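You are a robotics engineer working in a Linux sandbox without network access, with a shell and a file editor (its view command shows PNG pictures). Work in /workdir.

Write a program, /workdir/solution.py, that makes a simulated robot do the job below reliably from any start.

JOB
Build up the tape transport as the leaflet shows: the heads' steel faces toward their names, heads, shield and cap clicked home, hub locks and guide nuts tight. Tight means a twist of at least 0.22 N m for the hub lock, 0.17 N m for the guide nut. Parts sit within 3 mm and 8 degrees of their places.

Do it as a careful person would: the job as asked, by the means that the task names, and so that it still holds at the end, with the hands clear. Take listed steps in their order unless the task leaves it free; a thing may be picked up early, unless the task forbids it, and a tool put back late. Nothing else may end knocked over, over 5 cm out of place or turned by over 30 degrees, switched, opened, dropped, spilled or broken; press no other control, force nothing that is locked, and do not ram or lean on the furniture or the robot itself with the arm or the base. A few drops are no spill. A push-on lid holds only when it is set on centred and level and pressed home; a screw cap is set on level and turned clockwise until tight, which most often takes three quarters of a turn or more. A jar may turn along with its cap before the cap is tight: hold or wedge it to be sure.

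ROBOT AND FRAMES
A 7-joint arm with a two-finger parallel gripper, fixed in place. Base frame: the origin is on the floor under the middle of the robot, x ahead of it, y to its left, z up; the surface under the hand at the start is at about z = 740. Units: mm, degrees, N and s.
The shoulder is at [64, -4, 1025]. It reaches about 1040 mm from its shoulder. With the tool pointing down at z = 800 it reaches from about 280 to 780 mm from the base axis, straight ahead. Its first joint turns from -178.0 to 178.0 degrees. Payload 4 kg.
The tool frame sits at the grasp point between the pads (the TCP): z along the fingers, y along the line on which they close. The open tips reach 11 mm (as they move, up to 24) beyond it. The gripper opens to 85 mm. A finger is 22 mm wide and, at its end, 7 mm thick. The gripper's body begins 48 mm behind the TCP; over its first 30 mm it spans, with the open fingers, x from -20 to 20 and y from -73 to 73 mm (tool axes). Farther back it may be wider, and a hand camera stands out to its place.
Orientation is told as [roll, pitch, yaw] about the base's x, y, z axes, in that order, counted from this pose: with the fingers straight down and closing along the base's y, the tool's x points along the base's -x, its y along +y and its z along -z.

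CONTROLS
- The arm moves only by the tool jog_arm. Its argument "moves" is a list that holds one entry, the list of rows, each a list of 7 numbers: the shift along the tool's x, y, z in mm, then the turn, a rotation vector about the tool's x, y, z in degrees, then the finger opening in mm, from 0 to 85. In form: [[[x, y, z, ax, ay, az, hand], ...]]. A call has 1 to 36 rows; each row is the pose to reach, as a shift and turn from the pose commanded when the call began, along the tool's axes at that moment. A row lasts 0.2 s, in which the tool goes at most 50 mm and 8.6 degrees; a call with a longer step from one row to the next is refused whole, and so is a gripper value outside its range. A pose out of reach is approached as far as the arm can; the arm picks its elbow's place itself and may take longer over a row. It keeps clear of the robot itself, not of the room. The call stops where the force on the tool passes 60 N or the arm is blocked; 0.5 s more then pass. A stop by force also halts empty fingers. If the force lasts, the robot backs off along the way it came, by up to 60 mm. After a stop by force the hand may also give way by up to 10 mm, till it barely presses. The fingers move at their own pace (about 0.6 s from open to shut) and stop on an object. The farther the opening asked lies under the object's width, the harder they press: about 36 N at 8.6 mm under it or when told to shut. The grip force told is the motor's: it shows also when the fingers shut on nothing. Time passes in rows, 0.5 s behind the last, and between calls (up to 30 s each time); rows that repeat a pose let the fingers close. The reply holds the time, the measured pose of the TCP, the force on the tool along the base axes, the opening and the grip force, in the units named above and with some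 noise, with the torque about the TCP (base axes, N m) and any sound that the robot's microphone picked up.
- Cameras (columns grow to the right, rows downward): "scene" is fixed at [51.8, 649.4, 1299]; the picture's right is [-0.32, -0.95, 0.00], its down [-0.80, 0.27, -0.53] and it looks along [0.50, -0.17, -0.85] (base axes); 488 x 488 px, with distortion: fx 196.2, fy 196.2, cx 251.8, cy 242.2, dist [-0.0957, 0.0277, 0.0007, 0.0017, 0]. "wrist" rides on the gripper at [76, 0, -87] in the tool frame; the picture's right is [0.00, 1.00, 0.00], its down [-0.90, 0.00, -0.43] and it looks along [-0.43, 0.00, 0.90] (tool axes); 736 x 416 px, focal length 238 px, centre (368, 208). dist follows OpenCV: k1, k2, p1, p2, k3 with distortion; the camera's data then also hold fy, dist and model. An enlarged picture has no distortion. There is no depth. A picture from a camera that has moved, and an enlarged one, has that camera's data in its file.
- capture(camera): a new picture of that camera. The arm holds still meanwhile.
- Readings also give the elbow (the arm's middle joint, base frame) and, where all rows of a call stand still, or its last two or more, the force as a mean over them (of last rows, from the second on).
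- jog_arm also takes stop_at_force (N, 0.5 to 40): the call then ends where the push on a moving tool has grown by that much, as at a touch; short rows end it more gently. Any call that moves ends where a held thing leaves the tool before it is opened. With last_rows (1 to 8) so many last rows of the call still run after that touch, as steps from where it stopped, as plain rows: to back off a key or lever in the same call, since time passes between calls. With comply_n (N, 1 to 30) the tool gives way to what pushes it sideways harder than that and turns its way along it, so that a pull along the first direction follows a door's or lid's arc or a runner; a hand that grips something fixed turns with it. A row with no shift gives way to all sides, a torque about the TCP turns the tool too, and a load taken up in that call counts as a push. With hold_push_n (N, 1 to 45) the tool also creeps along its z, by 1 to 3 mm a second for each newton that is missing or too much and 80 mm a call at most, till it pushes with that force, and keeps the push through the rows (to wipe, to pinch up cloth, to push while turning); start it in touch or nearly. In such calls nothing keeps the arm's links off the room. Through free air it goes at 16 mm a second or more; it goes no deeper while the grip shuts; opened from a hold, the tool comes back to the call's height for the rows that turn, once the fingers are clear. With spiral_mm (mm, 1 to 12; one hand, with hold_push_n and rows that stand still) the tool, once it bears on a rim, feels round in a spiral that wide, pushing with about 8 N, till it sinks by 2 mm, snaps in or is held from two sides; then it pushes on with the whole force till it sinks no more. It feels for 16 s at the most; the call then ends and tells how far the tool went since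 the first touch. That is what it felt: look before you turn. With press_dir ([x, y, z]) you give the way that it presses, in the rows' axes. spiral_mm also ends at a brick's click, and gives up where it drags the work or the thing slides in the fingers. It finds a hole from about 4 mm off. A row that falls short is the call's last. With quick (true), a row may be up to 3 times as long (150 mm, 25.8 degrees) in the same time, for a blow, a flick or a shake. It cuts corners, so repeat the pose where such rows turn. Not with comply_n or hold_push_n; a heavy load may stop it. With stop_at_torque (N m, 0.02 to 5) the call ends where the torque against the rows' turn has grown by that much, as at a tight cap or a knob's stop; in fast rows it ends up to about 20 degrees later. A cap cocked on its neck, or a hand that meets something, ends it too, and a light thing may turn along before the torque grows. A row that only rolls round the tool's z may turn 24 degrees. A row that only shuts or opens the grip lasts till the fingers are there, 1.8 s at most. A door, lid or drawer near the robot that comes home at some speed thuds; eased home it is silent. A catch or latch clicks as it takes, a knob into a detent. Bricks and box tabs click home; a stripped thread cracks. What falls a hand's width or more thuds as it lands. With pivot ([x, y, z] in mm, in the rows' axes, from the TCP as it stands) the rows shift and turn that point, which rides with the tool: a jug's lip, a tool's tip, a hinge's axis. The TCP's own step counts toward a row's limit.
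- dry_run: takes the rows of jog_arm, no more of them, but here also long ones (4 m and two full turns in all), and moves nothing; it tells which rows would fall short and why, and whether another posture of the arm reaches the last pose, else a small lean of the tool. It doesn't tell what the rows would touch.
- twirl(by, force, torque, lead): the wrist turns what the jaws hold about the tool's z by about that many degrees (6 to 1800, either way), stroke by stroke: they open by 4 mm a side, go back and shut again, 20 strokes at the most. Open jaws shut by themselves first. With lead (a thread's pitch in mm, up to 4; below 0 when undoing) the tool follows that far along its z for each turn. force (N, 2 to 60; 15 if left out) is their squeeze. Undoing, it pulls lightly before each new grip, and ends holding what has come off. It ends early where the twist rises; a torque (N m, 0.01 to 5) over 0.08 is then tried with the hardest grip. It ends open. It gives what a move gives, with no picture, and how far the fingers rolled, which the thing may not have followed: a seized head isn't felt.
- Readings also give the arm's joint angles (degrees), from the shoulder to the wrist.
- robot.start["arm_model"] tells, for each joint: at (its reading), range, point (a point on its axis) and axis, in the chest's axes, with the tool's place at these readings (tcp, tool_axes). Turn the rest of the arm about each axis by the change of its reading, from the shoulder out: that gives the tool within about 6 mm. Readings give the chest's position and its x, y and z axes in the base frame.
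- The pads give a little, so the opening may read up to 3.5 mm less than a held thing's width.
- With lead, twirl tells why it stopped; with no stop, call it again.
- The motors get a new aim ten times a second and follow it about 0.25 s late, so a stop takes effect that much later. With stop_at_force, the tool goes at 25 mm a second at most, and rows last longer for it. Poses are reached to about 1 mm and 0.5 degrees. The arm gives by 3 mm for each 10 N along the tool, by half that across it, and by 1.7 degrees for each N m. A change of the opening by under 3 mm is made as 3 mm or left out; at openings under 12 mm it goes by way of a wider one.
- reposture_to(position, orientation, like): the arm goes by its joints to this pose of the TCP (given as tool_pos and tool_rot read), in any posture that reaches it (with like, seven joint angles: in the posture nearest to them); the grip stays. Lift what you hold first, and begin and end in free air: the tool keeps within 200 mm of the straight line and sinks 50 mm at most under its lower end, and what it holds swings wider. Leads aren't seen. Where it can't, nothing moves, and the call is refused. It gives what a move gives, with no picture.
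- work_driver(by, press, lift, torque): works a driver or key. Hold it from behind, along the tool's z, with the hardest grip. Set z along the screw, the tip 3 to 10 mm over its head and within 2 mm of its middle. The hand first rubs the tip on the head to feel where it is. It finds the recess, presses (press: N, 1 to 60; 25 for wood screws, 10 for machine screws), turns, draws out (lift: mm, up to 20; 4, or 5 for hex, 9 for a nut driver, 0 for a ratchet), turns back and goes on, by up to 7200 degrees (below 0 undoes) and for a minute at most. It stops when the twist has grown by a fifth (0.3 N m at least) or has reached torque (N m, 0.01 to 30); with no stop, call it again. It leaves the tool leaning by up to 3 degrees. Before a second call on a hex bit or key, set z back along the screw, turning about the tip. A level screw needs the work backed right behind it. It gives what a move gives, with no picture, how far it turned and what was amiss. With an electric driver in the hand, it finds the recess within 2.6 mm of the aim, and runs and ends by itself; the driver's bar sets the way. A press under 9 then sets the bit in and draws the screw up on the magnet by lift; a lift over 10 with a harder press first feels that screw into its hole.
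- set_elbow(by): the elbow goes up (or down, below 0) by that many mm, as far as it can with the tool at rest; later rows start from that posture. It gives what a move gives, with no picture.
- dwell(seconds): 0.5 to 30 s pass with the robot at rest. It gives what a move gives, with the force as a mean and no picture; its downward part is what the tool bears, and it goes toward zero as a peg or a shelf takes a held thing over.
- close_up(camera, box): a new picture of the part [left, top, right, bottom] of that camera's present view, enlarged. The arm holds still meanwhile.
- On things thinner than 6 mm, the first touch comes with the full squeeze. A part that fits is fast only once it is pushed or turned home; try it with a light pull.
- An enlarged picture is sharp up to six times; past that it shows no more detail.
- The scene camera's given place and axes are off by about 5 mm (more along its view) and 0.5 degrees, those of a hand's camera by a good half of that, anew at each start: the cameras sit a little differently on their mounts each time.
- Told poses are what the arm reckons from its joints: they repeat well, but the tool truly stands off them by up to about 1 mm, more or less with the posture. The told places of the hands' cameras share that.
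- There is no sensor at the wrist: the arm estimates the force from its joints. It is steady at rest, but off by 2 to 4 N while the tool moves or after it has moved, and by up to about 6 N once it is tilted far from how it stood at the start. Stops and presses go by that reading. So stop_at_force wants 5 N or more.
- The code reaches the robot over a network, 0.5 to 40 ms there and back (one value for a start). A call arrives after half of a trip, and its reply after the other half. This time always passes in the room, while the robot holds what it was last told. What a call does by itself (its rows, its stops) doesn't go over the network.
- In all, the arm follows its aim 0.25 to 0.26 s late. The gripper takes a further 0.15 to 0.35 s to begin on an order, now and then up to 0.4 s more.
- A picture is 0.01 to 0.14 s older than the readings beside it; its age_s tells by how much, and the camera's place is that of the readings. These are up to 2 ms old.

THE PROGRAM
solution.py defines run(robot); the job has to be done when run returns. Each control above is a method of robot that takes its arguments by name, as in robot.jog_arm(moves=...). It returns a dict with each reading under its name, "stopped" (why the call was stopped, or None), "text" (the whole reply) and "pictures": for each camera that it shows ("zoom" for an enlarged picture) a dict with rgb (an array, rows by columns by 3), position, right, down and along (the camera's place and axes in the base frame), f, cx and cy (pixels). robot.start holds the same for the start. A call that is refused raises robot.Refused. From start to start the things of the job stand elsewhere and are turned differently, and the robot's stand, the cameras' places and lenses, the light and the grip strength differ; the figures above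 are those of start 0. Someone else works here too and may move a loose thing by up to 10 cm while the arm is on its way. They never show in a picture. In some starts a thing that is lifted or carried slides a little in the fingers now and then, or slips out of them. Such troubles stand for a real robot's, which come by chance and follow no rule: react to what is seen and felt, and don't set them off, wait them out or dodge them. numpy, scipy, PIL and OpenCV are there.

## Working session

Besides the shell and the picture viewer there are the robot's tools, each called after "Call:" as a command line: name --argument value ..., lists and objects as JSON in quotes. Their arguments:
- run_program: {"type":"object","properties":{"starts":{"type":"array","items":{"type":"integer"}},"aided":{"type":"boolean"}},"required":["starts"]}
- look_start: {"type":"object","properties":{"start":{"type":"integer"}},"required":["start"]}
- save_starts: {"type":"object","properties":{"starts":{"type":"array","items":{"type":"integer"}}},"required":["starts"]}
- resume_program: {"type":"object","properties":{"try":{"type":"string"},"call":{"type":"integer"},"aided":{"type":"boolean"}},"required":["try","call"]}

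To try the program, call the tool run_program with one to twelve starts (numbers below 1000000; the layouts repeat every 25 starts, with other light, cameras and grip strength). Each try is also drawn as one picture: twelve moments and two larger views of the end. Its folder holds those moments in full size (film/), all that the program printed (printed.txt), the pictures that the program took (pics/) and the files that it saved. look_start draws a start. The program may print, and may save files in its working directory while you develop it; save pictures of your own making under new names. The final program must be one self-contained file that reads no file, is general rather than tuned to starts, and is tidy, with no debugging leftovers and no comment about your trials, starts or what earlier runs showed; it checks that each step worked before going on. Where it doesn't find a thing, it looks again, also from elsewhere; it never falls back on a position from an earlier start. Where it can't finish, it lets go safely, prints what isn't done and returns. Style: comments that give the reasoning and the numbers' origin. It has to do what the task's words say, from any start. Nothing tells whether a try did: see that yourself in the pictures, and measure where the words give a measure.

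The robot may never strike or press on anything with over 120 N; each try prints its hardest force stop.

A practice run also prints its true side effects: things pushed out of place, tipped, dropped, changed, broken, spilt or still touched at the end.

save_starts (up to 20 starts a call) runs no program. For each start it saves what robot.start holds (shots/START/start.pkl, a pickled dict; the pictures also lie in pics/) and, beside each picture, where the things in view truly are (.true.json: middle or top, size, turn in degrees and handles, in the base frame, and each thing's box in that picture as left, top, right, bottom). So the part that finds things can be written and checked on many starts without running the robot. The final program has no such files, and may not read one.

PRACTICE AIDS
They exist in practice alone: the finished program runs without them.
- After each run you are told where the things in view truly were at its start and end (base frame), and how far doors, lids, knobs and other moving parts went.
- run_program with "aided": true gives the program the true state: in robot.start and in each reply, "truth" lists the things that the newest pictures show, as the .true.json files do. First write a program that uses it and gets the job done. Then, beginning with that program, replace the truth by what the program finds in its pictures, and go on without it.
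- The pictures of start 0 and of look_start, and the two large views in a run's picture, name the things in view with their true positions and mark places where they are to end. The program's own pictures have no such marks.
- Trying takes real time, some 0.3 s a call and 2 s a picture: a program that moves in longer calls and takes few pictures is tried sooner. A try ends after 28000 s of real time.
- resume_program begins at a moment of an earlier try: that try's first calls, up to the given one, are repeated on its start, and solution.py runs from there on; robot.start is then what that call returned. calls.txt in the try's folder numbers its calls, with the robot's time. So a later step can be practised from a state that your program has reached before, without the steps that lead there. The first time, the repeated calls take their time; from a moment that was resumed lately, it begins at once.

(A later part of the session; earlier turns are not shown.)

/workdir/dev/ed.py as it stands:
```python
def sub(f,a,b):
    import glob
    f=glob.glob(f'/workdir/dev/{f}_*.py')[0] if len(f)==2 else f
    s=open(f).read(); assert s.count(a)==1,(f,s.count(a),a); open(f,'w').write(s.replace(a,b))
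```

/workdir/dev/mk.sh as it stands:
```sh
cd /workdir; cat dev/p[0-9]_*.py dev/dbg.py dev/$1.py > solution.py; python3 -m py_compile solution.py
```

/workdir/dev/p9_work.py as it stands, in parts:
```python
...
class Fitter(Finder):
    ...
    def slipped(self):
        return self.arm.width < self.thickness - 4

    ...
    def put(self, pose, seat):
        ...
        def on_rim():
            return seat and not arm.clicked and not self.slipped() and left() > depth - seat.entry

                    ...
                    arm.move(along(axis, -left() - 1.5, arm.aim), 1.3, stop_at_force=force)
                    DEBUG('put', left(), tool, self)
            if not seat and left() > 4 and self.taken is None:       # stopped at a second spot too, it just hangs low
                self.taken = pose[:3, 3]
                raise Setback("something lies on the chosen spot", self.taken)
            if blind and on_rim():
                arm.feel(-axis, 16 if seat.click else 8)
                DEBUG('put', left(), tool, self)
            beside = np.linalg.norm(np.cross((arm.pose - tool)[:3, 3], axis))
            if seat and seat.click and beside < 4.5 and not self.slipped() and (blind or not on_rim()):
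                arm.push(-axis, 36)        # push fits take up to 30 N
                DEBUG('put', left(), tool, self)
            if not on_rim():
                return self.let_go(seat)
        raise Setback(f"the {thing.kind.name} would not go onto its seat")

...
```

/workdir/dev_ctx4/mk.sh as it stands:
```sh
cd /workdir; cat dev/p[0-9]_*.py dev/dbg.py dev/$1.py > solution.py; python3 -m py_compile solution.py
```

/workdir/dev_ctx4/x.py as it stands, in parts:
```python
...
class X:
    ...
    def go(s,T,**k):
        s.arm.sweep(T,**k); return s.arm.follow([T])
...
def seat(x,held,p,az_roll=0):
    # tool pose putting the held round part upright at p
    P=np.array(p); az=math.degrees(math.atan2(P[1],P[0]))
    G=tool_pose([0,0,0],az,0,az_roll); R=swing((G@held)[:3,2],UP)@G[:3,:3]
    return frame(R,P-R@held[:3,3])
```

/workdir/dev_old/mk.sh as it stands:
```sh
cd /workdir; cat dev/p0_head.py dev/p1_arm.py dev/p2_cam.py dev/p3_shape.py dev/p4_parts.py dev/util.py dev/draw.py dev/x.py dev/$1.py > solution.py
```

```bash
cd /workdir; for s in 55 52 58 91; do echo == $s; grep -n "shield grip\|SETBACK\|ASIDE" runs/055_start$s/log.txt; awk '/^shield inspect/{f=1} f' runs/055_start$s/log.txt | cut -c1-190 | grep -v review; done
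```

```text
== 55
1:shield grip 0
shield inspect 2 0.64 rival 0.33 (was 0.61) [644.74 -80.74 747.95] moved [ 0.13  0.18 -0.06] up [-0. -0.  1.] d041_inspect t=521 call=236 F=[ 0.4  0.6 -1.2] w=85.0 
  plan c=5.5 lean 0/1 t=34 open=49 to deck hold [ 30.    0.   24.6   0.  180.    0. ]
  last 0.69/0.66 [ 0.14  0.27 -0.01] d042_last
  down [ 0.19  0.06  0.02 -0.3  -0.04 -0.13] t=531 call=240 F=[ 0.7  1.6 -0.2] w=49.1 
  grip 34 t=532 call=241 F=[ 0.9  1.5 -0.1] w=33.9  36.7
  hold 0.90 [-0.14  0.15  0.  ] [0.02 0.42 0.17] d043_hold t=539 call=244 F=[ 0.1  1.  -1.8] w=33.9 
  locate 0.68 [-0.24  0.08 -0.15 -0.03  0.   -0.08] d044_locate
  close [ 0.08 -0.02  0.21] [ 0.27 -0.19  0.38]
  put left 0.7 [0.27 0.11 0.71] t=546 call=249 F=[-1.3  1.   2.9] w=33.9  
  push [ 0.15 -0.03 -8.79] [-4.0, -1.9, 14.9] False 33.9
  push [  0.25  -0.05 -15.19] [-6.2, -4.5, 25.8] True 33.9
  put left -0.4 [-0.03  0.11 -0.39] t=551 call=252 F=[ 1.6  2.8 -0.9] w=33.9  
  verify 0.89 [-0.22 -0.23 -0.24 -0.61  0.03 -0.31] [0.89 0.89 0.63 0.29] d045_verify
  DONE t=560 call=258 F=[ 0.8  1.  -0.9] w=85.0  0.0 18:08:15 {}
== 52
1:shield grip 1
shield inspect 2 0.76 rival 0.26 (was 0.83) [543.03  87.66 747.98] moved [ 0.19 -0.3  -0.03] up [ 0. -0.  1.] d035_inspect t=504 call=219 F=[ 2.9 -2.2 -1.7] w=85.0 
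  plan c=9.1 lean 0/1 t=34 open=49 to deck hold [ 55.    0.   24.6   0.  180.    0. ]
  last 0.74/0.70 [ 0.29  0.02 -0.  ] d036_last
  down [ 0.44  0.51  0.09 -0.06 -0.08  0.17] t=517 call=223 F=[-0.5 -0.5 -1.3] w=49.0 
  grip 34 t=518 call=224 F=[ 0.7 -1.9 -2. ] w=33.8  23.9
  hold 0.89 [-0.16 -0.34  0.  ] [-0.02  0.75 -0.25] d037_hold t=523 call=227 F=[ 0.6 -1.2 -2.7] w=33.8 
  locate 0.66 [-0.22  0.25 -0.01 -0.02  0.01  0.07] d038_locate
  close [-0.15 -0.3  -0.11] [-0.09 -0.12 -0.22]
  put left 0.3 [ 0.06 -0.32  0.29] t=531 call=233 F=[-0.8 -1.   1.8] w=33.8  
  push [ 0.38 -0.03 -6.86] [-3.3, -3.8, 12.6] False 33.8
  push [  0.07  -0.23 -12.26] [-2.4, -4.8, 22.0] False 33.8
  push [ -1.15  -1.33 -12.16] [-2.8, -3.2, 21.4] False 33.8
  push [ -1.76  -1.83 -11.95] [0.3, -2.5, 21.5] False 33.5
  push [ -2.27  -2.33 -14.85] [-1.7, -3.7, 25.8] False 33.5
  push [ -2.68  -2.93 -14.65] [-0.7, -1.8, 23.8] False 33.8
  put left -26.9 [  2.16   2.08 -27.01] t=546 call=240 F=[ 0.9 -1.1  1. ] w=33.1  
  verify 0.91 [0.06 0.24 1.31 0.49 0.02 0.09] [0.91 0.91 0.91 0.33] d039_verify
  locate 0.74 [ 0.28 -0.   -0.07 -0.01 -0.    0.05] d040_locate
  down [ 0.37  0.14 -0.31  0.25 -0.18  0.17] t=565 call=252 F=[ 0.2 -1.2 -2.5] w=11.9 
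  push [-0.15 -0.12 -1.39] [-0.7, -0.3, 3.1] False 11.5
  push [-0.46 -0.52 -7.89] [-1.8, -0.6, 13.4] False 11.9
  push [ -0.67  -0.32 -14.29] [-5.0, -4.4, 25.0] True 11.9
  pushed 0.2642852982644577 True
  DONE t=574 call=257 F=[ 1.9 -2.1 -2.6] w=11.9  0.1 18:08:16 {}
== 58
1:shield grip 1
shield inspect 2 0.70 rival 0.30 (was 0.79) [618.95 -25.2  748.  ] moved [ 0.43  0.42 -0.01] up [-0. -0.  1.] d025_inspect t=411 call=167 F=[ 0.1  1.3 -0.6] w=85.1 
  plan c=9.1 lean 0/0 t=34 open=49 to deck hold [ 55.    0.   24.6   0.  180.    0. ]
  last 0.74/0.73 [-0.57  0.63 -0.01] d026_last
  down [-0.46 -0.32 -0.15 -0.15 -0.04  0.15] t=423 call=171 F=[ 0.7  1.1 -0.5] w=49.0 
  grip 34 t=424 call=172 F=[ 0.7  1.  -0.8] w=33.8  36.5
  hold 0.82 [-0.33  0.12 -0.01] [ 0.    0.79 -0.02] d027_hold t=431 call=177 F=[-0.6  0.9 -1.6] w=33.8 
  locate 0.59 [-0.34 -0.17 -0.05 -0.01  0.    0.1 ] d028_locate
  close [-0.43  0.06 -0.32] [-0.14  0.06  0.28]
  put left -0.3 [-0.64  0.85 -0.32] t=436 call=180 F=[0.6 1.  0.5] w=33.8  
  push [ 0.25 -0.75 -6.36] [-1.1, 1.3, 9.2] False 33.8
  push [  0.05  -0.65 -13.06] [-4.5, -1.5, 23.9] False 33.8
  push [  0.16  -0.55 -15.76] [-6.5, -4.2, 33.3] False 33.8
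  put left -4.9 [ 0.06  0.55 -4.92] t=444 call=184 F=[0.5 1.4 4.6] w=33.8  
  verify 0.85 [ 0.62  0.15  0.86  1.05  0.13 -0.24] [0.85 0.85 0.83 0.82] d029_verify
  locate 0.62 [-0.04  0.15  0.07 -0.01  0.01 -0.04] d030_locate
  down [-0.09  0.26  0.62 -0.09  0.06 -0.15] t=463 call=194 F=[ 0.7  0.8 -0.2] w=12.2 
  push [-0.1  -0.27 -1.27] [0.4, -0.3, 1.7] False 12.2
  push [-0.4  -0.46 -7.57] [-2.1, -2.3, 15.5] False 12.2
  push [ -0.09  -0.46 -14.07] [-5.8, -4.3, 27.0] True 12.2
  pushed -0.47479990523392246 True
  DONE t=472 call=199 F=[ 1.   0.8 -1.3] w=12.2  0.0 18:06:51 {}
== 91
1:shield grip 0
shield inspect 2 0.68 rival 0.29 (was 0.73) [548.77  45.39 748.  ] moved [ 1.16  0.48 -0.01] up [-0. -0.  1.] d031_inspect t=500 call=203 F=[ 1.1 -1.2  1. ] w=84.9 
  plan c=5.6 lean 0/0 t=34 open=49 to deck hold [ 30.    0.   24.6   0.  180.    0. ]
  last 0.76/0.75 [-0.36  0.71 -0.  ] d032_last
  down [-0.03 -0.1  -0.15 -0.23 -0.17  0.05] t=509 call=207 F=[0.4 0.2 1.7] w=48.8 
  grip 34 t=510 call=208 F=[-0.9  0.7  3.1] w=34.0  26.5
  hold 0.76 [-0.76 -0.12 -0.01] [-0.    0.43  0.08] d033_hold t=515 call=211 F=[ 0.2  0.4 -0.2] w=34.0 
  locate 0.60 [-0.07  0.54 -0.09 -0.02  0.   -0.05] d034_locate
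  close [ 0.12 -0.19 -0.09] [-0.3  -0.09  0.13]
  put left 8.5 [0.59 0.21 8.51] t=522 call=216 F=[0.1 0.3 3. ] w=34.0 stopped in row 8: the force on the tool changed by as much as was asked; th 
  put left 8.3 [ 0.69 -0.29  8.31] t=523 call=217 F=[ 0.2 -0.3  3.5] w=34.0 stopped in row 6: the force on the tool changed by as much as was asked; th 
  hold 0.75 [-1.43 -0.02 -0.01] [0.   1.11 0.2 ] d035_hold t=525 call=219 F=[-0.7  0.2  0.4] w=34.0 
  locate 0.59 [-0.07  0.07 -0.09 -0.02  0.01  0.01] d036_locate
  close [ 0.03  0.05 -0.34] [0.32 0.13 0.04]
  put left 8.2 [-0.    0.36  8.16] t=529 call=222 F=[-0.3 -0.7  1.8] w=34.0 stopped in row 8: the force on the tool changed by as much as was asked; th 
  put left 8.0 [-0.6   0.16  7.96] t=530 call=223 F=[-0.6 -1.4  2.6] w=34.0 stopped in row 5: the force on the tool changed by as much as was asked; th 
  put left -2.2 [-1.9   2.96 -2.24] t=539 call=224 F=[ 0.3 -0.8  3.6] w=34.0 stopped in row 4: it sank and bears again, or is held from two sides; the c the tool went since the first touch: 
  push [-0.18 -0.2  -6.5 ] [-2.0, -2.8, 14.1] False 34.0
  push [  0.13   0.19 -12.1 ] [-4.0, -5.7, 25.3] True 34.0
  put left -4.2 [-2.    2.76 -4.24] t=544 call=227 F=[ 0.4 -0.9  3.2] w=34.0  
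  verify 0.79 [-0.18  0.11 -0.18 -2.34  0.09 -0.04] [0.79 0.79 0.79 0.43] d037_verify
  DONE t=555 call=233 F=[ 1.5 -1.5 -0.7] w=85.1  0.1 18:08:39 {}
```

```bash
cd /workdir && python3 - <<'E'
exec(open('dev/ed.py').read())
sub('p9','''            beside = np.linalg.norm(np.cross((arm.pose - tool)[:3, 3], axis))
            if seat and seat.click and beside < 4.5 and not self.slipped() and (blind or not on_rim()):
''','''            # Held by one end, a part would turn in the fingers; it is pushed home once it has been let go.
            centred = np.linalg.norm(np.cross((arm.pose - tool)[:3, 3], axis)) < 4.5 and abs(self.hold[0, 3]) < 40
            if seat and seat.click and centred and not self.slipped() and (blind or not on_rim()):
''')
E
sh dev/mk.sh e13; cat dev/s.py dev/q.sh
```

```text
# s.py [n] : compact summary of the last n runs (or a folder)
import sys,glob,re
a=sys.argv[1] if len(sys.argv)>1 else '1'
ds=sorted(glob.glob('/workdir/runs/*'))[-int(a):] if len(a)<3 else glob.glob(f'/workdir/runs/{a}*')
def nums(s): return [float(x) for x in re.findall(r'-?\d+\.?\d*(?:e-?\d+)?',s)]
for d in ds:
    out=[]; cur=''
    for l in open(d+'/log.txt'):
        l=l.rstrip(); w=l.split(); n=nums(l)
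        if not w: continue
        pic=(re.findall(r'd(\d\d\d)_',l) or [''])[0]
        if w[0]=='deck': cur+=f'deck {n[:6]} mount {n[6:12]} {n[12]}'
        elif 'inspect' in w[:4]:
            if cur: out.append(cur)
            mv=sum(x*x for x in n[7:10])**.5
            cur=f"{pic} {''.join(x[:3] for x in l.split(' inspect')[0].split())} i{n[1]:.2f}"+(f'/{n[2]:.2f}' if n[2]>.5*n[1] else '')+(f' MV{mv:.0f}' if mv>4 else '')+(f' up{n[12]:.2f}' if abs(n[12])<.97 else '')
        elif w[0]=='plan': cur+=(f' L{w[3]}' if w[3]!='0/0' else '')+('' if w[7]=='deck' else ' >'+w[7])
        elif w[0]=='last': cur+=f' l{w[1]}'.replace('0.','.') if n[0]<.55 or n[1]<.55 else ''
        elif w[0]=='hold': cur+=f' h{n[0]:.2f}'.replace('0.','.')+(f'({n[1]:.1f},{n[5]:.1f})' if abs(n[1])>1.2 or abs(n[5])>1.5 else '')
        elif w[0]=='locate': cur+=f' loc{n[0]:.2f}({max(abs(n[1]),abs(n[2])):.1f},{n[6]:.1f})' if n[0]<.5 or max(abs(n[1]),abs(n[2]))>.9 or abs(n[6])>.3 else ''
        elif w[0]=='put': cur+=f' p{n[0]:.1f}'+('S' if 'first touch' in l else '')
        elif w[0]=='push': cur+='*' if 'True' in l else '.'
        elif w[0]=='pushed': cur+=f' PUSHED{n[0]:.1f}{w[-1][0]}'
        elif w[0]=='screw': cur+=' s'+re.findall(r'rolled: (-?\d+)',l)[0]+('T' if 'rose' in l else '')
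        elif w[0]=='verify': cur+=f' v{n[0]:.2f}'.replace('0.','.')+(f'({n[1]:.1f},{n[2]:.1f},{n[3]:.1f})' if max(map(abs,n[1:4]))>1.1 else '')
        elif w[0]=='DONE': cur+=' ok'; last=l
        elif w[0]=='grip': gf=n[-1]
        elif w[0]=='review':
            if n[0]<.3: cur+=f' gone({w[1][:3]}{w[2][:3]})'
        elif w[0] in("close","down","stage"): pass
        elif w[0]=="JOINTS": cur+=" J" if n[12]<10 else ""
        else: out+=[cur,'   '+re.sub(' +',' ',l)[:210]]; cur='  '
    out.append(cur)
    print(d[-11:],'grip',gf,re.findall(r't=\d+',last),re.findall(r'\d\d:\d\d:\d\d',last)); print('\n'.join(x for x in out if x.strip()))
python3 /workdir/dev/s.py $1 | grep -v "search; lacking\|^deck" | grep -v "^[0-9]* [a-z]* i0.[5-9][0-9]\(/0.[0-9]*\)\?\( MV[0-9]*\)\?\( up[-0-9.]*\)\?\(\( L[0-9/]*\)\?\( >[a-z]*\)\?\( l.[4-9][0-9]/.[5-9][0-9]\)\? h[.1][.6-9][0-9]*\(([-0-9.,]*)\)\?\( loc0.[5-9][0-9]([01].[0-9],-\?0.[0-9])\)\?\( p[-0-9.*]*\)*\( v.[6-9][0-9]\(([-0-9.,]*)\)\?\)\?\(\( s[0-9]*\)*T v.[6-9][0-9]\)\?\)*\( ok\)\?$" | cut -c1-${2:-200}
```

Call:
run_program --starts '[65,67,69,70,75,76,77,78,80,83]'

```text
start 65: the program ran to its end; ended at 1434 s after 691 calls; force stops 0; side effects: none; picture: runs/056_start65/film.png
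truly, at the start (base frame, mm): transport deck middle [424.0, 410.0, 794.0], turned -45.0 degrees; reel table middle [346.0, 677.0, 758.0], turned 39.0 degrees; hub adaptor middle [204.0, 788.0, 763.0], turned -56.0 degrees; guide flange middle [233.0, 530.0, 752.0], turned -15.0 degrees; guide flange middle [19.0, 633.0, 750.0], turned -14.0 degrees; guide sleeve middle [236.0, 604.0, 756.0], turned 69.0 degrees; reel table middle [672.0, 297.0, 758.0], turned -45.0 degrees; hub adaptor middle [806.0, 274.0, 760.0], turned 116.0 degrees; guide flange middle [595.0, 249.0, 752.0], turned -45.0 degrees; guide flange middle [666.0, 78.0, 752.0], turned -85.0 degrees; guide sleeve middle [584.0, 170.0, 756.0], turned -157.0 degrees; pinch roller middle [733.0, 6.0, 748.0], turned 81.0 degrees; hub lock middle [129.0, 709.0, 756.0], turned 46.0 degrees; guide nut middle [114.0, 656.0, 754.0], turned 74.0 degrees; hub lock middle [747.0, 153.0, 756.0], turned 134.0 degrees; guide nut middle [741.0, 349.0, 746.0], turned -141.0 degrees
truly, at the end (base frame, mm): transport deck middle [424.0, 410.0, 794.0], turned -45.0 degrees; reel table middle [400.0, 528.0, 801.0], turned 39.0 degrees; hub adaptor middle [400.0, 528.0, 812.0], turned -92.0 degrees; guide flange middle [285.0, 479.0, 820.0], turned -121.0 degrees; reel table middle [542.0, 386.0, 801.0], turned -30.0 degrees; hub adaptor middle [541.0, 386.0, 812.0], turned 163.0 degrees; guide flange middle [494.0, 271.0, 796.0], turned -45.0 degrees; guide flange middle [494.0, 271.0, 820.0], turned -70.0 degrees; guide sleeve middle [494.0, 271.0, 808.0], turned -142.0 degrees; pinch roller middle [416.0, 286.0, 801.0], turned 126.0 degrees; hub lock middle [400.0, 528.0, 839.0], turned -14.0 degrees; guide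 nut middle [284.0, 480.0, 836.0], turned 166.0 degrees; hub lock middle [542.0, 386.0, 839.0], turned 163.0 degrees; guide nut middle [494.0, 270.0, 836.0], turned -99.0 degrees; head shield middle [396.0, 396.0, 828.0], turned 135.0 degrees; roller cap middle [416.0, 286.0, 816.0], turned 89.0 degrees
Setback: the hub adaptor slipped out
Setback: the hub adaptor slipped out
Setback: the guide flange slipped out
Setback: the guide flange slipped out
Setback: the guide flange is not on its seat
Setback: the guide flange is not where it was
Setback: the guide flange slipped out
Setback: the guide flange is not on its seat
Setback: the guide flange is not where it was
Setback: the guide nut slipped out
Setback: the guide nut is not on its seat
All parts are fitted.

start 67: the program ran to its end; ended at 2444 s after 821 calls; force stops 0; side effects: none; picture: runs/056_start67/film.png
truly, at the start (base frame, mm): transport deck middle [424.0, 339.0, 794.0], turned -45.0 degrees; reel table middle [339.0, 593.0, 758.0], turned 134.0 degrees; hub adaptor middle [214.0, 723.0, 763.0], turned 47.0 degrees; guide flange middle [287.0, 518.0, 752.0], turned -18.0 degrees; guide flange middle [105.0, 580.0, 752.0], turned -131.0 degrees; guide sleeve middle [167.0, 497.0, 756.0], turned -81.0 degrees; reel table middle [672.0, 215.0, 758.0], turned -45.0 degrees; hub adaptor middle [754.0, 144.0, 763.0], turned -45.0 degrees; guide flange middle [578.0, 190.0, 752.0], turned -80.0 degrees; guide flange middle [668.0, -19.0, 752.0], turned -102.0 degrees; guide sleeve middle [792.0, 25.0, 748.0], turned -16.0 degrees; pinch roller middle [699.0, 92.0, 756.0], turned 83.0 degrees; hub lock middle [258.0, 650.0, 756.0], turned 81.0 degrees; guide nut middle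 [179.0, 664.0, 754.0], turned 44.0 degrees; hub lock middle [835.0, 209.0, 748.0], turned -103.0 degrees; guide nut middle [845.0, 103.0, 746.0], turned -24.0 degrees
truly, at the end (base frame, mm): transport deck middle [424.0, 340.0, 794.0], turned -45.0 degrees; reel table middle [400.0, 457.0, 801.0], turned 121.0 degrees; hub adaptor middle [401.0, 457.0, 812.0], turned 32.0 degrees; guide flange middle [287.0, 518.0, 752.0], turned -18.0 degrees; guide flange middle [105.0, 580.0, 752.0], turned -131.0 degrees; guide sleeve middle [168.0, 497.0, 756.0], turned -81.0 degrees; reel table middle [542.0, 315.0, 801.0], turned -30.0 degrees; hub adaptor middle [542.0, 315.0, 812.0], turned -30.0 degrees; guide flange middle [578.0, 190.0, 752.0], turned -80.0 degrees; guide flange middle [668.0, -19.0, 752.0], turned -102.0 degrees; guide sleeve middle [792.0, 25.0, 748.0], turned -16.0 degrees; pinch roller middle [699.0, 92.0, 756.0], turned 83.0 degrees; hub lock middle [400.0, 457.0, 839.0], turned 63.0 degrees; guide nut middle [179.0, 664.0, 754.0], turned 44.0 degrees; hub lock middle [542.0, 316.0, 839.0], turned -57.0 degrees; guide nut middle [845.0, 103.0, 746.0], turned -24.0 degrees
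Setback: the reel table slipped out
Setback: the reel table is not on its seat
Setback: the reel table is not where it was
Setback: the erase head slipped out
Setback: the erase head slipped out
Setback: the erase head is not on its seat
Setback: the erase head is not where it was
Setback: the erase head slipped out
Setback: the erase head is not where it was
Setback: the erase head slipped out
Setback: the erase head slipped out
Setback: the erase head is not where it was
Setback: the erase head slipped out
Setback: the erase head slipped out
Setback: the erase head had to be pushed free
Setback: the erase head had to be pushed free
Setback: the erase head slipped out
Setback: the record head slipped out
Setback: the record head is not where it was
Setback: no record head was found
Setback: the record head is not where it was
Setback: no record head was found
Setback: the record head is not where it was
Setback: no record head was found
Setback: the record head is not where it was
Not fitted: record head, play head, shield, guide flange, guide flange, guide sleeve, guide sleeve, guide flange, guide flange, guide nut, guide nut, pinch roller, cap

start 69: the program ran to its end; ended at 1591 s after 773 calls; force stops 0; side effects: none; picture: runs/056_start69/film.png
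truly, at the start (base frame, mm): transport deck middle [460.0, 375.0, 794.0], turned -45.0 degrees; reel table middle [346.0, 622.0, 758.0], turned -45.0 degrees; hub adaptor middle [294.0, 707.0, 763.0], turned 44.0 degrees; guide flange middle [298.0, 546.0, 752.0], turned -45.0 degrees; guide flange middle [54.0, 599.0, 750.0], turned 34.0 degrees; guide sleeve middle [109.0, 631.0, 756.0], turned -5.0 degrees; reel table middle [707.0, 262.0, 758.0], turned -45.0 degrees; hub adaptor middle [878.0, 207.0, 760.0], turned -99.0 degrees; guide flange middle [598.0, 215.0, 752.0], turned 43.0 degrees; guide flange middle [791.0, 140.0, 752.0], turned 30.0 degrees; guide sleeve middle [604.0, 137.0, 756.0], turned -100.0 degrees; pinch roller middle [749.0, 37.0, 755.0], turned -102.0 degrees; hub lock middle [194.0, 654.0, 756.0], turned -45.0 degrees; guide nut middle [135.0, 684.0, 751.0], turned -136.0 degrees; hub lock middle [688.0, 124.0, 756.0], turned -131.0 degrees; guide nut middle [674.0, 55.0, 754.0], turned 156.0 degrees
truly, at the end (base frame, mm): transport deck middle [460.0, 375.0, 794.0], turned -45.0 degrees; reel table middle [435.0, 492.0, 801.0], turned -121.0 degrees; hub adaptor middle [435.0, 492.0, 812.0], turned 13.0 degrees; guide flange middle [320.0, 445.0, 796.0], turned -120.0 degrees; guide flange middle [320.0, 445.0, 820.0], turned -20.0 degrees; reel table middle [577.0, 351.0, 801.0], turned -30.0 degrees; hub adaptor middle [577.0, 351.0, 812.0], turned -43.0 degrees; guide flange middle [530.0, 236.0, 796.0], turned 103.0 degrees; guide flange middle [529.0, 236.0, 820.0], turned 50.0 degrees; guide sleeve middle [530.0, 235.0, 808.0], turned -85.0 degrees; pinch roller middle [452.0, 251.0, 801.0], turned 32.0 degrees;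 hub lock middle [436.0, 493.0, 839.0], turned -100.0 degrees; guide nut middle [320.0, 444.0, 836.0], turned -137.0 degrees; hub lock middle [577.0, 351.0, 835.0], turned -115.0 degrees; guide nut middle [529.0, 235.0, 836.0], turned 161.0 degrees; head shield middle [432.0, 361.0, 828.0], turned -45.0 degrees
Setback: the reel table slipped out
Setback: the hub adaptor slipped out
Setback: the hub lock slipped out
Setback: the hub lock slipped out
Setback: the hub lock is not on its seat
Setback: the hub lock is not where it was
Setback: the guide flange slipped out
Setback: the guide flange is not on its seat
Setback: the guide flange is not where it was
Setback: the guide flange slipped out
Setback: the guide nut slipped out
All parts are fitted.

start 70: the program ran to its end; ended at 1457 s after 656 calls; force stops 0; side effects: none; picture: runs/056_start70/film.png
truly, at the start (base frame, mm): transport deck middle [320.0, 390.0, 794.0], turned 52.0 degrees; reel table middle [221.0, 598.0, 758.0], turned 38.0 degrees; hub adaptor middle [81.0, 745.0, 763.0], turned -75.0 degrees; guide flange middle [157.0, 546.0, 752.0], turned -45.0 degrees; guide flange middle [27.0, 581.0, 752.0], turned 92.0 degrees; guide sleeve middle [-3.0, 635.0, 756.0], turned 115.0 degrees; reel table middle [553.0, 286.0, 758.0], turned -36.0 degrees; hub adaptor middle [648.0, 179.0, 763.0], turned -45.0 degrees; guide flange middle [489.0, 214.0, 752.0], turned -45.0 degrees; guide flange middle [563.0, 54.0, 752.0], turned -10.0 degrees; guide sleeve middle [633.0, 104.0, 756.0], turned -152.0 degrees; pinch roller middle [698.0, 51.0, 748.0], turned -18.0 degrees; hub lock middle [143.0, 665.0, 756.0], turned 131.0 degrees; guide nut middle [11.0, 681.0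, 754.0], turned 176.0 degrees; hub lock middle [732.0, 195.0, 753.0], turned -34.0 degrees; guide nut middle [491.0, 156.0, 754.0], turned -140.0 degrees
truly, at the end (base frame, mm): transport deck middle [320.0, 390.0, 794.0], turned 52.0 degrees; reel table middle [207.0, 352.0, 801.0], turned 20.0 degrees; hub adaptor middle [207.0, 352.0, 812.0], turned 157.0 degrees; guide flange middle [451.0, 476.0, 796.0], turned -68.0 degrees; guide flange middle [411.0, 582.0, 744.0], turned 156.0 degrees; guide sleeve middle [451.0, 476.0, 808.0], turned -148.0 degrees; reel table middle [330.0, 510.0, 801.0], turned 1.0 degrees; hub adaptor middle [330.0, 510.0, 812.0], turned 7.0 degrees; pinch roller middle [698.0, 51.0, 748.0], turned -18.0 degrees; hub lock middle [207.0, 352.0, 839.0], turned 107.0 degrees; guide nut middle [11.0, 681.0, 754.0], turned 176.0 degrees; hub lock middle [330.0, 509.0, 839.0], turned -49.0 degrees; guide nut middle [491.0, 156.0, 754.0], turned -140.0 degrees; head shield middle [338.0, 364.0, 828.0], turned 52.0 degrees; roller cap middle [432.0, 18.0, 751.0], turned -14.0 degrees; transport leaflet middle [533.0, 654.0, 873.0], turned -41.0 degrees
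Setback: the reel table slipped out
Setback: the reel table is not on its seat
Setback: the reel table is not where it was
Setback: the erase head has moved
Setback: the erase head is not where it was
Setback: the play head slipped out
Setback: the shield slipped out
Setback: the guide flange slipped out
Setback: the guide flange is not on its seat
Setback: the guide flange is not where it was
Setback: the guide flange slipped out
Setback: the guide flange is not on its seat
Setback: the guide flange is not where it was
Setback: the guide flange is not where it was
Setback: the guide flange is out of the fingers' reach
Setback: the guide flange is out of the fingers' reach
Setback: the guide flange is out of the fingers' reach
Setback: the guide flange is out of the fingers' reach
Not fitted: guide flange, guide nut, guide nut, pinch roller, cap

start 75: the program ran to its end; ended at 2644 s after 1125 calls; force stops 0; side effects: none; picture: runs/056_start75/film.png
truly, at the start (base frame, mm): transport deck middle [389.0, 375.0, 794.0], turned -45.0 degrees; reel table middle [276.0, 622.0, 758.0], turned -45.0 degrees; hub adaptor middle [186.0, 725.0, 763.0], turned 64.0 degrees; guide flange middle [214.0, 521.0, 752.0], turned -33.0 degrees; guide flange middle [178.0, 595.0, 752.0], turned -45.0 degrees; guide sleeve middle [144.0, 517.0, 756.0], turned 53.0 degrees; reel table middle [636.0, 262.0, 758.0], turned -45.0 degrees; hub adaptor middle [719.0, 179.0, 763.0], turned -45.0 degrees; guide flange middle [744.0, 322.0, 744.0], turned 88.0 degrees; guide flange middle [576.0, 130.0, 752.0], turned 172.0 degrees; guide sleeve middle [771.0, 274.0, 748.0], turned -89.0 degrees; pinch roller middle [636.0, 97.0, 756.0], turned -109.0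 degrees; hub lock middle [141.0, 637.0, 756.0], turned -75.0 degrees; guide nut middle [18.0, 602.0, 754.0], turned -110.0 degrees; hub lock middle [713.0, 78.0, 756.0], turned -19.0 degrees; guide nut middle [787.0, 142.0, 752.0], turned -101.0 degrees
truly, at the end (base frame, mm): transport deck middle [389.0, 375.0, 794.0], turned -45.0 degrees; reel table middle [365.0, 492.0, 801.0], turned -52.0 degrees; hub adaptor middle [365.0, 492.0, 812.0], turned 49.0 degrees; guide flange middle [250.0, 444.0, 796.0], turned -77.0 degrees; guide flange middle [249.0, 444.0, 820.0], turned 166.0 degrees; reel table middle [506.0, 351.0, 801.0], turned -30.0 degrees; hub adaptor middle [507.0, 351.0, 812.0], turned -15.0 degrees; guide flange middle [458.0, 235.0, 820.0], turned 118.0 degrees; guide flange middle [459.0, 235.0, 796.0], turned -96.0 degrees; guide sleeve middle [459.0, 235.0, 808.0], turned -57.0 degrees; pinch roller middle [381.0, 251.0, 801.0], turned -78.0 degrees; hub lock middle [365.0, 492.0, 839.0], turned -99.0 degrees; guide nut middle [249.0, 444.0, 836.0], turned -66.0 degrees; hub lock middle [506.0, 351.0, 839.0], turned 26.0 degrees; guide nut middle [458.0, 235.0, 836.0], turned 34.0 degrees; head shield middle [361.0, 361.0, 828.0], turned -45.0 degrees
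Setback: the reel table slipped out
Setback: the reel table is not on its seat
Setback: the reel table is not where it was
Setback: the reel table slipped out
Setback: the hub lock slipped out
Setback: the hub lock is not on its seat
Setback: the hub lock is not where it was
Setback: the hub lock slipped out
Setback: the erase head slipped out
Setback: the erase head is not on its seat
Setback: the erase head is not where it was
Setback: the erase head is not where it was
Setback: the play head slipped out
Setback: the play head slipped out
Setback: the play head slipped out
Setback: the play head slipped out
Setback: the play head is not on its seat
Setback: the play head slipped out
Setback: the play head is not on its seat
Setback: the play head is not where it was
Setback: the guide flange slipped out
Setback: the guide sleeve slipped out
Setback: the guide sleeve is not on its seat
Setback: the guide sleeve is not where it was
Setback: the guide sleeve slipped out
Setback: the guide sleeve slipped out
Setback: the guide flange slipped out
Setback: the guide flange is not on its seat
Setback: the guide flange is not where it was
Setback: the guide flange slipped out
Setback: the guide flange is not on its seat
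Setback: the guide flange is not where it was
Setback: the guide flange slipped out
Setback: the guide flange is not where it was
Setback: the guide flange is not where it was
Setback: the guide flange is not where it was
All parts are fitted.

start 76: the program ran to its end; ended at 2267 s after 1046 calls; force stops 0; side effects: none; picture: runs/056_start76/film.png
truly, at the start (base frame, mm): transport deck middle [490.0, 40.0, 794.0], turned -90.0 degrees; reel table middle [585.0, 295.0, 758.0], turned -90.0 degrees; hub adaptor middle [555.0, 491.0, 761.0], turned -99.0 degrees; guide flange middle [497.0, 275.0, 752.0], turned -90.0 degrees; guide flange middle [459.0, 370.0, 752.0], turned 44.0 degrees; guide sleeve middle [439.0, 310.0, 756.0], turned -90.0 degrees; reel table middle [585.0, -215.0, 758.0], turned -90.0 degrees; hub adaptor middle [585.0, -332.0, 763.0], turned -90.0 degrees; guide flange middle [450.0, -182.0, 752.0], turned 138.0 degrees; guide flange middle [423.0, -451.0, 744.0], turned -46.0 degrees; guide sleeve middle [573.0, -421.0, 750.0], turned -175.0 degrees; pinch roller middle [439.0, -240.0, 756.0], turned -20.0 degrees; hub lock middle [346.0, 479.0, 756.0], turned 153.0 degrees; guide nut middle [458.0, 479.0, 754.0], turned -93.0 degrees; hub lock middle [506.0, -246.0, 756.0], turned 88.0 degrees; guide nut middle [657.0, -329.0, 750.0], turned -76.0 degrees
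truly, at the end (base frame, mm): transport deck middle [490.0, 40.0, 794.0], turned -90.0 degrees; reel table middle [556.0, 139.0, 801.0], turned -105.0 degrees; hub adaptor middle [556.0, 140.0, 812.0], turned -117.0 degrees; guide flange middle [440.0, 188.0, 820.0], turned 28.0 degrees; reel table middle [556.0, -60.0, 801.0], turned -73.0 degrees; hub adaptor middle [556.0, -60.0, 812.0], turned -57.0 degrees; guide flange middle [441.0, -108.0, 796.0], turned -178.0 degrees; guide flange middle [441.0, -108.0, 820.0], turned -15.0 degrees; pinch roller middle [397.0, -42.0, 801.0], turned -5.0 degrees; hub lock middle [556.0, -60.0, 839.0], turned 104.0 degrees; guide nut middle [440.0, 188.0, 836.0], turned -155.0 degrees; hub lock middle [556.0, 140.0, 839.0], turned 119.0 degrees; guide nut middle [440.0, -108.0, 836.0], turned -3.0 degrees; black erase head middle [460.0, 91.0, 803.0], turned -90.0 degrees; red record head middle [460.0, 49.0, 803.0], turned -90.0 degrees; green play head middle [460.0, 7.0, 804.0], turned -90.0 degrees
Setback: the reel table slipped out
Setback: the reel table slipped out
Setback: the reel table slipped out
Setback: the reel table is not on its seat
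Setback: the reel table is not where it was
Setback: the hub adaptor slipped out
Setback: the hub adaptor is not on its seat
Setback: the hub adaptor is not where it was
Setback: the hub lock slipped out
Setback: the hub lock slipped out
Setback: the hub lock is not on its seat
Setback: the hub lock is not where it was
Setback: the hub lock slipped out
Setback: the play head slipped out
Setback: the play head slipped out
Setback: the play head slipped out
Setback: the play head slipped out
Setback: the play head had to be pushed free
Setback: the shield slipped out
Setback: the guide flange slipped out
Setback: the guide flange is not on its seat
Setback: the guide flange is not where it was
Setback: the guide nut slipped out
Setback: the guide nut is not on its seat
Setback: the guide nut is not where it was
Setback: the guide nut slipped out
Setback: the guide nut is not on its seat
Setback: the guide nut is not where it was
Setback: the cap slipped out
All parts are fitted.

start 77: the program ran to its end; ended at 1736 s after 819 calls; force stops 0; side effects: none; picture: runs/056_start77/film.png
truly, at the start (base frame, mm): transport deck middle [436.0, 342.0, 791.0], turned 45.0 degrees; reel table middle [311.0, 587.0, 758.0], turned -45.0 degrees; hub adaptor middle [248.0, 670.0, 763.0], turned -33.0 degrees; guide flange middle [264.0, 480.0, 752.0], turned -127.0 degrees; guide flange middle [129.0, 580.0, 752.0], turned 144.0 degrees; guide sleeve middle [209.0, 588.0, 756.0], turned 171.0 degrees; reel table middle [670.0, 307.0, 758.0], turned 36.0 degrees; hub adaptor middle [754.0, 144.0, 763.0], turned -45.0 degrees; guide flange middle [589.0, 223.0, 752.0], turned 126.0 degrees; guide flange middle [880.0, 136.0, 744.0], turned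 154.0 degrees; guide sleeve middle [840.0, 205.0, 748.0], turned -118.0 degrees; pinch roller middle [648.0, 37.0, 756.0], turned 144.0 degrees; hub lock middle [40.0, 550.0, 756.0], turned -28.0 degrees; guide nut middle [173.0, 622.0, 754.0], turned -158.0 degrees; hub lock middle [787.0, 25.0, 748.0], turned -57.0 degrees; guide nut middle [776.0, 219.0, 751.0], turned 47.0 degrees
truly, at the end (base frame, mm): transport deck middle [436.0, 343.0, 791.0], turned 45.0 degrees; reel table middle [319.0, 320.0, 800.0], turned -60.0 degrees; hub adaptor middle [319.0, 320.0, 811.0], turned -63.0 degrees; guide flange middle [576.0, 412.0, 790.0], turned -105.0 degrees; guide flange middle [367.0, 204.0, 820.0], turned 71.0 degrees; guide sleeve middle [367.0, 204.0, 808.0], turned 127.0 degrees; reel table middle [461.0, 460.0, 796.0], turned 51.0 degrees; hub adaptor middle [462.0, 460.0, 807.0], turned -16.0 degrees; guide flange middle [366.0, 203.0, 796.0], turned 127.0 degrees; guide flange middle [577.0, 412.0, 814.0], turned 153.0 degrees; pinch roller middle [561.0, 334.0, 796.0], turned 144.0 degrees; hub lock middle [319.0, 320.0, 838.0], turned 17.0 degrees; guide nut middle [577.0, 412.0, 830.0], turned 172.0 degrees; hub lock middle [461.0, 460.0, 834.0], turned -13.0 degrees; guide nut middle [367.0, 204.0, 836.0], turned -15.0 degrees; black erase head middle [421.0, 285.0, 802.0], turned 45.0 degrees
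Setback: the hub adaptor slipped out
Setback: the erase head has moved
Setback: the play head slipped out
Setback: the guide flange slipped out
Setback: the guide flange is not where it was
Setback: the guide flange slipped out
Setback: the guide flange is not on its seat
Setback: the guide flange is not where it was
Setback: the guide flange slipped out
Setback: the guide flange is not on its seat
Setback: the guide flange is not where it was
Setback: the guide sleeve slipped out
Setback: the guide flange slipped out
All parts are fitted.

start 78: the program ran to its end; ended at 1893 s after 859 calls; force stops 0; side effects: none; picture: runs/056_start78/film.png
truly, at the start (base frame, mm): transport deck middle [424.0, 410.0, 794.0], turned -45.0 degrees; reel table middle [327.0, 670.0, 758.0], turned 44.0 degrees; hub adaptor middle [220.0, 802.0, 763.0], turned 73.0 degrees; guide flange middle [233.0, 532.0, 752.0], turned -96.0 degrees; guide flange middle [213.0, 631.0, 752.0], turned -45.0 degrees; guide sleeve middle [197.0, 565.0, 756.0], turned -45.0 degrees; reel table middle [672.0, 297.0, 758.0], turned -45.0 degrees; hub adaptor middle [743.0, 190.0, 763.0], turned 62.0 degrees; guide flange middle [593.0, 218.0, 752.0], turned -166.0 degrees; guide flange middle [848.0, 228.0, 748.0], turned 59.0 degrees; guide sleeve middle [617.0, 142.0, 756.0], turned 90.0 degrees; pinch roller middle [665.0, 108.0, 756.0], turned -118.0 degrees; hub lock middle [261.0, 726.0, 756.0], turned 34.0 degrees; guide nut middle [41.0, 643.0, 754.0], turned 28.0 degrees; hub lock middle [774.0, 52.0, 748.0], turned 5.0 degrees; guide nut middle [834.0, 149.0, 746.0], turned 105.0 degrees
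truly, at the end (base frame, mm): transport deck middle [424.0, 410.0, 794.0], turned -45.0 degrees; reel table middle [400.0, 528.0, 801.0], turned -100.0 degrees; hub adaptor middle [400.0, 528.0, 812.0], turned 17.0 degrees; guide flange middle [284.0, 480.0, 820.0], turned -60.0 degrees; reel table middle [542.0, 386.0, 801.0], turned -30.0 degrees; hub adaptor middle [542.0, 386.0, 812.0], turned 91.0 degrees; guide flange middle [494.0, 271.0, 796.0], turned -166.0 degrees; guide flange middle [494.0, 271.0, 820.0], turned 134.0 degrees; guide sleeve middle [494.0, 270.0, 808.0], turned 104.0 degrees; pinch roller middle [416.0, 286.0, 801.0], turned -87.0 degrees; hub lock middle [400.0, 528.0, 839.0], turned 21.0 degrees; guide nut middle [284.0, 480.0, 836.0], turned 74.0 degrees; hub lock middle [542.0, 386.0, 839.0], turned 106.0 degrees; guide nut middle [494.0, 270.0, 836.0], turned 167.0 degrees; head shield middle [396.0, 396.0, 828.0], turned 135.0 degrees; roller cap middle [416.0, 286.0, 816.0], turned -142.0 degrees
Setback: the reel table slipped out
Setback: the reel table slipped out
Setback: the reel table slipped out
Setback: the reel table is not on its seat
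Setback: the reel table is not where it was
Setback: the hub adaptor slipped out
Setback: the hub lock slipped out
Setback: the hub lock is not on its seat
Setback: the hub lock is not where it was
Setback: the erase head slipped out
Setback: the erase head slipped out
Setback: the erase head had to be pushed free
Setback: the shield slipped out
Setback: the shield had to be pushed free
Setback: the shield slipped out
Setback: the guide nut slipped out
All parts are fitted.

start 80: the program ran to its end; ended at 1716 s after 811 calls; force stops 0; side effects: none; picture: runs/056_start80/film.png
truly, at the start (base frame, mm): transport deck middle [452.0, 344.0, 791.0], turned -128.0 degrees; reel table middle [346.0, 552.0, 758.0], turned -45.0 degrees; hub adaptor middle [266.0, 650.0, 763.0], turned -58.0 degrees; guide flange middle [304.0, 464.0, 752.0], turned 148.0 degrees; guide flange middle [216.0, 507.0, 752.0], turned -84.0 degrees; guide sleeve middle [207.0, 438.0, 756.0], turned 127.0 degrees; reel table middle [707.0, 191.0, 758.0], turned -45.0 degrees; hub adaptor middle [790.0, 108.0, 763.0], turned -45.0 degrees; guide flange middle [754.0, 294.0, 744.0], turned -138.0 degrees; guide flange middle [723.0, 52.0, 752.0], turned 6.0 degrees; guide sleeve middle [901.0, 136.0, 748.0], turned -120.0 degrees; pinch roller middle [757.0, -77.0, 748.0], turned -37.0 degrees; hub lock middle [177.0, 614.0, 756.0], turned -107.0 degrees; guide nut middle [108.0, 581.0, 753.0], turned -64.0 degrees; hub lock middle [822.0, -37.0, 748.0], turned -84.0 degrees; guide nut middle [665.0, 29.0, 754.0], turned -45.0 degrees
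truly, at the end (base frame, mm): transport deck middle [453.0, 344.0, 791.0], turned -128.0 degrees; reel table middle [444.0, 225.0, 800.0], turned -130.0 degrees; hub adaptor middle [445.0, 225.0, 811.0], turned -96.0 degrees; guide flange middle [504.0, 492.0, 790.0], turned 139.0 degrees; guide flange middle [323.0, 258.0, 796.0], turned -79.0 degrees; guide sleeve middle [504.0, 492.0, 802.0], turned 179.0 degrees; reel table middle [566.0, 384.0, 796.0], turned -22.0 degrees; hub adaptor middle [567.0, 384.0, 807.0], turned -22.0 degrees; guide flange middle [504.0, 492.0, 814.0], turned -101.0 degrees; guide flange middle [324.0, 259.0, 820.0], turned 44.0 degrees; pinch roller middle [329.0, 337.0, 800.0], turned -45.0 degrees; hub lock middle [567.0, 384.0, 833.0], turned -144.0 degrees; guide nut middle [504.0, 493.0, 830.0], turned -176.0 degrees; hub lock middle [445.0, 226.0, 838.0], turned -1.0 degrees; guide nut middle [324.0, 258.0, 837.0], turned -5.0 degrees; head shield middle [436.0, 371.0, 825.0], turned -128.0 degrees
Setback: the reel table slipped out
Setback: the reel table slipped out
Setback: the shield slipped out
Setback: the guide flange is not where it was
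Setback: the guide sleeve slipped out
Setback: the guide sleeve is not on its seat
Setback: the guide sleeve is not where it was
Setback: the guide sleeve slipped out
Setback: the guide sleeve slipped out
Setback: the guide sleeve slipped out
Setback: the guide sleeve is not on its seat
Setback: the guide sleeve slipped out
Setback: the guide sleeve is not on its seat
Setback: the cap slipped out
All parts are fitted.

start 83: the program ran to its end; ended at 1633 s after 794 calls; force stops 0; side effects: none; picture: runs/056_start83/film.png
truly, at the start (base frame, mm): transport deck middle [495.0, 269.0, 794.0], turned -45.0 degrees; reel table middle [382.0, 516.0, 758.0], turned -45.0 degrees; hub adaptor middle [267.0, 652.0, 763.0], turned 124.0 degrees; guide flange middle [321.0, 400.0, 752.0], turned 97.0 degrees; guide flange middle [284.0, 489.0, 752.0], turned -45.0 degrees; guide sleeve middle [209.0, 594.0, 756.0], turned -22.0 degrees; reel table middle [742.0, 156.0, 758.0], turned -45.0 degrees; hub adaptor middle [819.0, -119.0, 755.0], turned -131.0 degrees; guide flange middle [740.0, -149.0, 744.0], turned -133.0 degrees; guide flange middle [969.0, 44.0, 744.0], turned -154.0 degrees; guide sleeve middle [906.0, 65.0, 756.0], turned -153.0 degrees; pinch roller middle [649.0, 23.0, 756.0], turned -139.0 degrees; hub lock middle [230.0, 548.0, 756.0], turned -45.0 degrees; guide nut middle [220.0, 475.0, 754.0], turned -45.0 degrees; hub lock middle [815.0, 84.0, 756.0], turned -158.0 degrees; guide nut middle [862.0, -42.0, 746.0], turned 52.0 degrees
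truly, at the end (base frame, mm): transport deck middle [495.0, 269.0, 794.0], turned -45.0 degrees; reel table middle [471.0, 386.0, 801.0], turned -60.0 degrees; hub adaptor middle [471.0, 386.0, 812.0], turned 50.0 degrees; guide flange middle [356.0, 338.0, 796.0], turned 23.0 degrees; guide flange middle [356.0, 338.0, 820.0], turned -60.0 degrees; reel table middle [612.0, 245.0, 801.0], turned -30.0 degrees; hub adaptor middle [612.0, 245.0, 812.0], turned -67.0 degrees; guide flange middle [565.0, 129.0, 796.0], turned -112.0 degrees; guide flange middle [564.0, 129.0, 820.0], turned -81.0 degrees; guide sleeve middle [565.0, 129.0, 808.0], turned 144.0 degrees; pinch roller middle [487.0, 145.0, 801.0], turned -119.0 degrees; hub lock middle [471.0, 386.0, 839.0], turned -66.0 degrees; guide nut middle [355.0, 338.0, 836.0], turned 49.0 degrees; hub lock middle [613.0, 245.0, 839.0], turned -93.0 degrees; guide nut middle [565.0, 129.0, 836.0], turned 112.0 degrees; head shield middle [467.0, 255.0, 828.0], turned -45.0 degrees
Setback: the hub adaptor slipped out
Setback: the hub lock slipped out
Setback: the erase head slipped out
Setback: the erase head slipped out
Setback: the guide flange slipped out
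Setback: the guide flange is not on its seat
Setback: the guide flange is not where it was
Setback: the guide sleeve slipped out
Setback: the guide sleeve slipped out
Setback: the guide nut slipped out
Setback: the guide nut slipped out
Setback: the guide nut is not on its seat
Setback: the guide nut is not where it was
Setback: the pinch roller slipped out
Setback: the pinch roller slipped out
All parts are fitted.
```

```bash
cd /workdir; python3 dev/s.py 056_start69 | grep -n -i "hubloc\|lock" | cut -c1-260; echo; python3 dev/s.py 056_start67 | tail -22 | cut -c1-260; echo; python3 dev/s.py 056_start70 | tail -22 | cut -c1-260; grep -c ASIDE runs/056*/log.txt
```

```text
15:028 hubloc i0.72
16:   SETBACK the hub lock slipped out t=391 call=171 F=[1.3 0.7 1.6] w=23.2 stopped in row 10: the held thing left the tool; the commanded pose is now [420.6 507. 907.2] heard: thud
18:031 hubloc i0.75 h.64 p3.8 p3.8 v.75(-0.1,-0.4,3.8) ok
19:036 hubloc i0.71
20:    TESTDROP hub lock 7 13 [577.45 350.43 893.28]
21:   SETBACK the hub lock slipped out t=470 call=213 F=[-0.4 0.1 1.7] w=22.8 the held thing left the tool [578.3 351.4 879.6]
23:   SETBACK the hub lock is not on its seat t=478 call=219 F=[0.2 0.7 1.6] w=85.1 [562.5 335.1 917.3]
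24:039 hubloc i0.06/0.05 MV30 up0.62
25:   SETBACK the hub lock is not where it was t=488 call=224 F=[1.8 0.4 1.7] w=85.1 [556.3 345.2 916.4]
27:041 hubloc i0.72 MV5 up0.79 L30/7 h.75 p0.3 v.75 ok

    search; lacking {'record head': 1} d120_search
    search; lacking {} d121_search
122 rechea i0.18/0.17 MV18 up0.80
   SETBACK the record head is not where it was t=2145 call=732 F=[ 2.1 -0.5 -0.2] w=85.1 [514.6 12.6 862.7]
    search; lacking {'record head': 1} d123_search
    search; lacking {'record head': 1} d124_search
    search; lacking {'record head': 1} d125_search
    search; lacking {'record head': 1} d126_search
    search; lacking {'record head': 1} d127_search
    search; lacking {'record head': 1} d128_search
    search; lacking {'record head': 1} d129_search
    search; lacking {'record head': 1} d130_search
    search; lacking {'record head': 1} d131_search
    search; lacking {'record head': 1} d132_search
    search; lacking {'record head': 1} d133_search
    search; lacking {'record head': 1} d134_search
   SETBACK no record head was found t=2361 call=792 F=[ 1.6 -0.2 -0.2] w=85.1 [ 766.1 -107.5 917.6]
    search; lacking {'record head': 1} d135_search
    search; lacking {'record head': 1} d136_search
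    search; lacking {} d137_search
138 rechea i0.18/0.17 MV16 up0.80
   SETBACK the record head is not where it was t=2433 call=820 F=[1.8 0.5 0.6] w=85.1 [513.5 12.1 861. ]

    TESTDROP guide flange 10 17 [436.58 481.67 904.42]
   SETBACK the guide flange slipped out t=1294 call=598 F=[ 0.5 -1.1 -0.3] w=23.1 the held thing left the tool [447.8 473. 889.4]
   v.28(0.4,-0.3,-3.2)
   SETBACK the guide flange is not on its seat t=1302 call=604 F=[ 0.6 0.4 -0.2] w=85.3 [431.7 463.5 901.3]
111 guifla i0.73 MV23
   SETBACK the guide flange is not where it was t=1312 call=609 F=[ 0.7 2.2 -0.1] w=85.3 [438.8 456.9 901.5]
    search; lacking {} d112_search
113 guifla i0.25 MV29 up0.14
   SETBACK the guide flange is not where it was t=1364 call=622 F=[0.3 1.5 1.5] w=85.3 [527.4 463.1 837.7]
    search; lacking {} d114_search
115 guifla i0.79/0.44
    nudge guide flange c=inf tips [-29.59 0. -1.02] stroke [43. 0. 0.]
   SETBACK the guide flange is out of the fingers' reach t=1401 call=640 F=[1.1 0.1 1.4] w=85.3 [405.6 581.6 828.2]
116 guifla i0.80/0.45
    nudge guide flange c=inf tips [-29.59 0. -1.01] stroke [43. 0. 0.]
   SETBACK the guide flange is out of the fingers' reach t=1417 call=645 F=[0.6 1.2 2.5] w=85.3 [400.5 568.6 826.7]
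117 guifla i0.78
    nudge guide flange c=inf tips [-29.59 0. -1.02] stroke [43. 0. 0.]
   SETBACK the guide flange is out of the fingers' reach t=1432 call=650 F=[-0.5 -0.1 0.1] w=85.3 [405.5 581.4 828.4]
118 guifla i0.76/0.44
    nudge guide flange c=inf tips [-29.59 0. -1.01] stroke [43. 0. 0.]
   SETBACK the guide flange is out of the fingers' reach t=1447 call=655 F=[ 1.2 -0.8 -1.2] w=85.3 [400.7 568.1 826.4]
runs/056_start65/log.txt:0
runs/056_start67/log.txt:0
runs/056_start69/log.txt:0
runs/056_start70/log.txt:0
runs/056_start75/log.txt:1
runs/056_start76/log.txt:0
runs/056_start77/log.txt:0
runs/056_start78/log.txt:0
runs/056_start80/log.txt:0
runs/056_start83/log.txt:0
```

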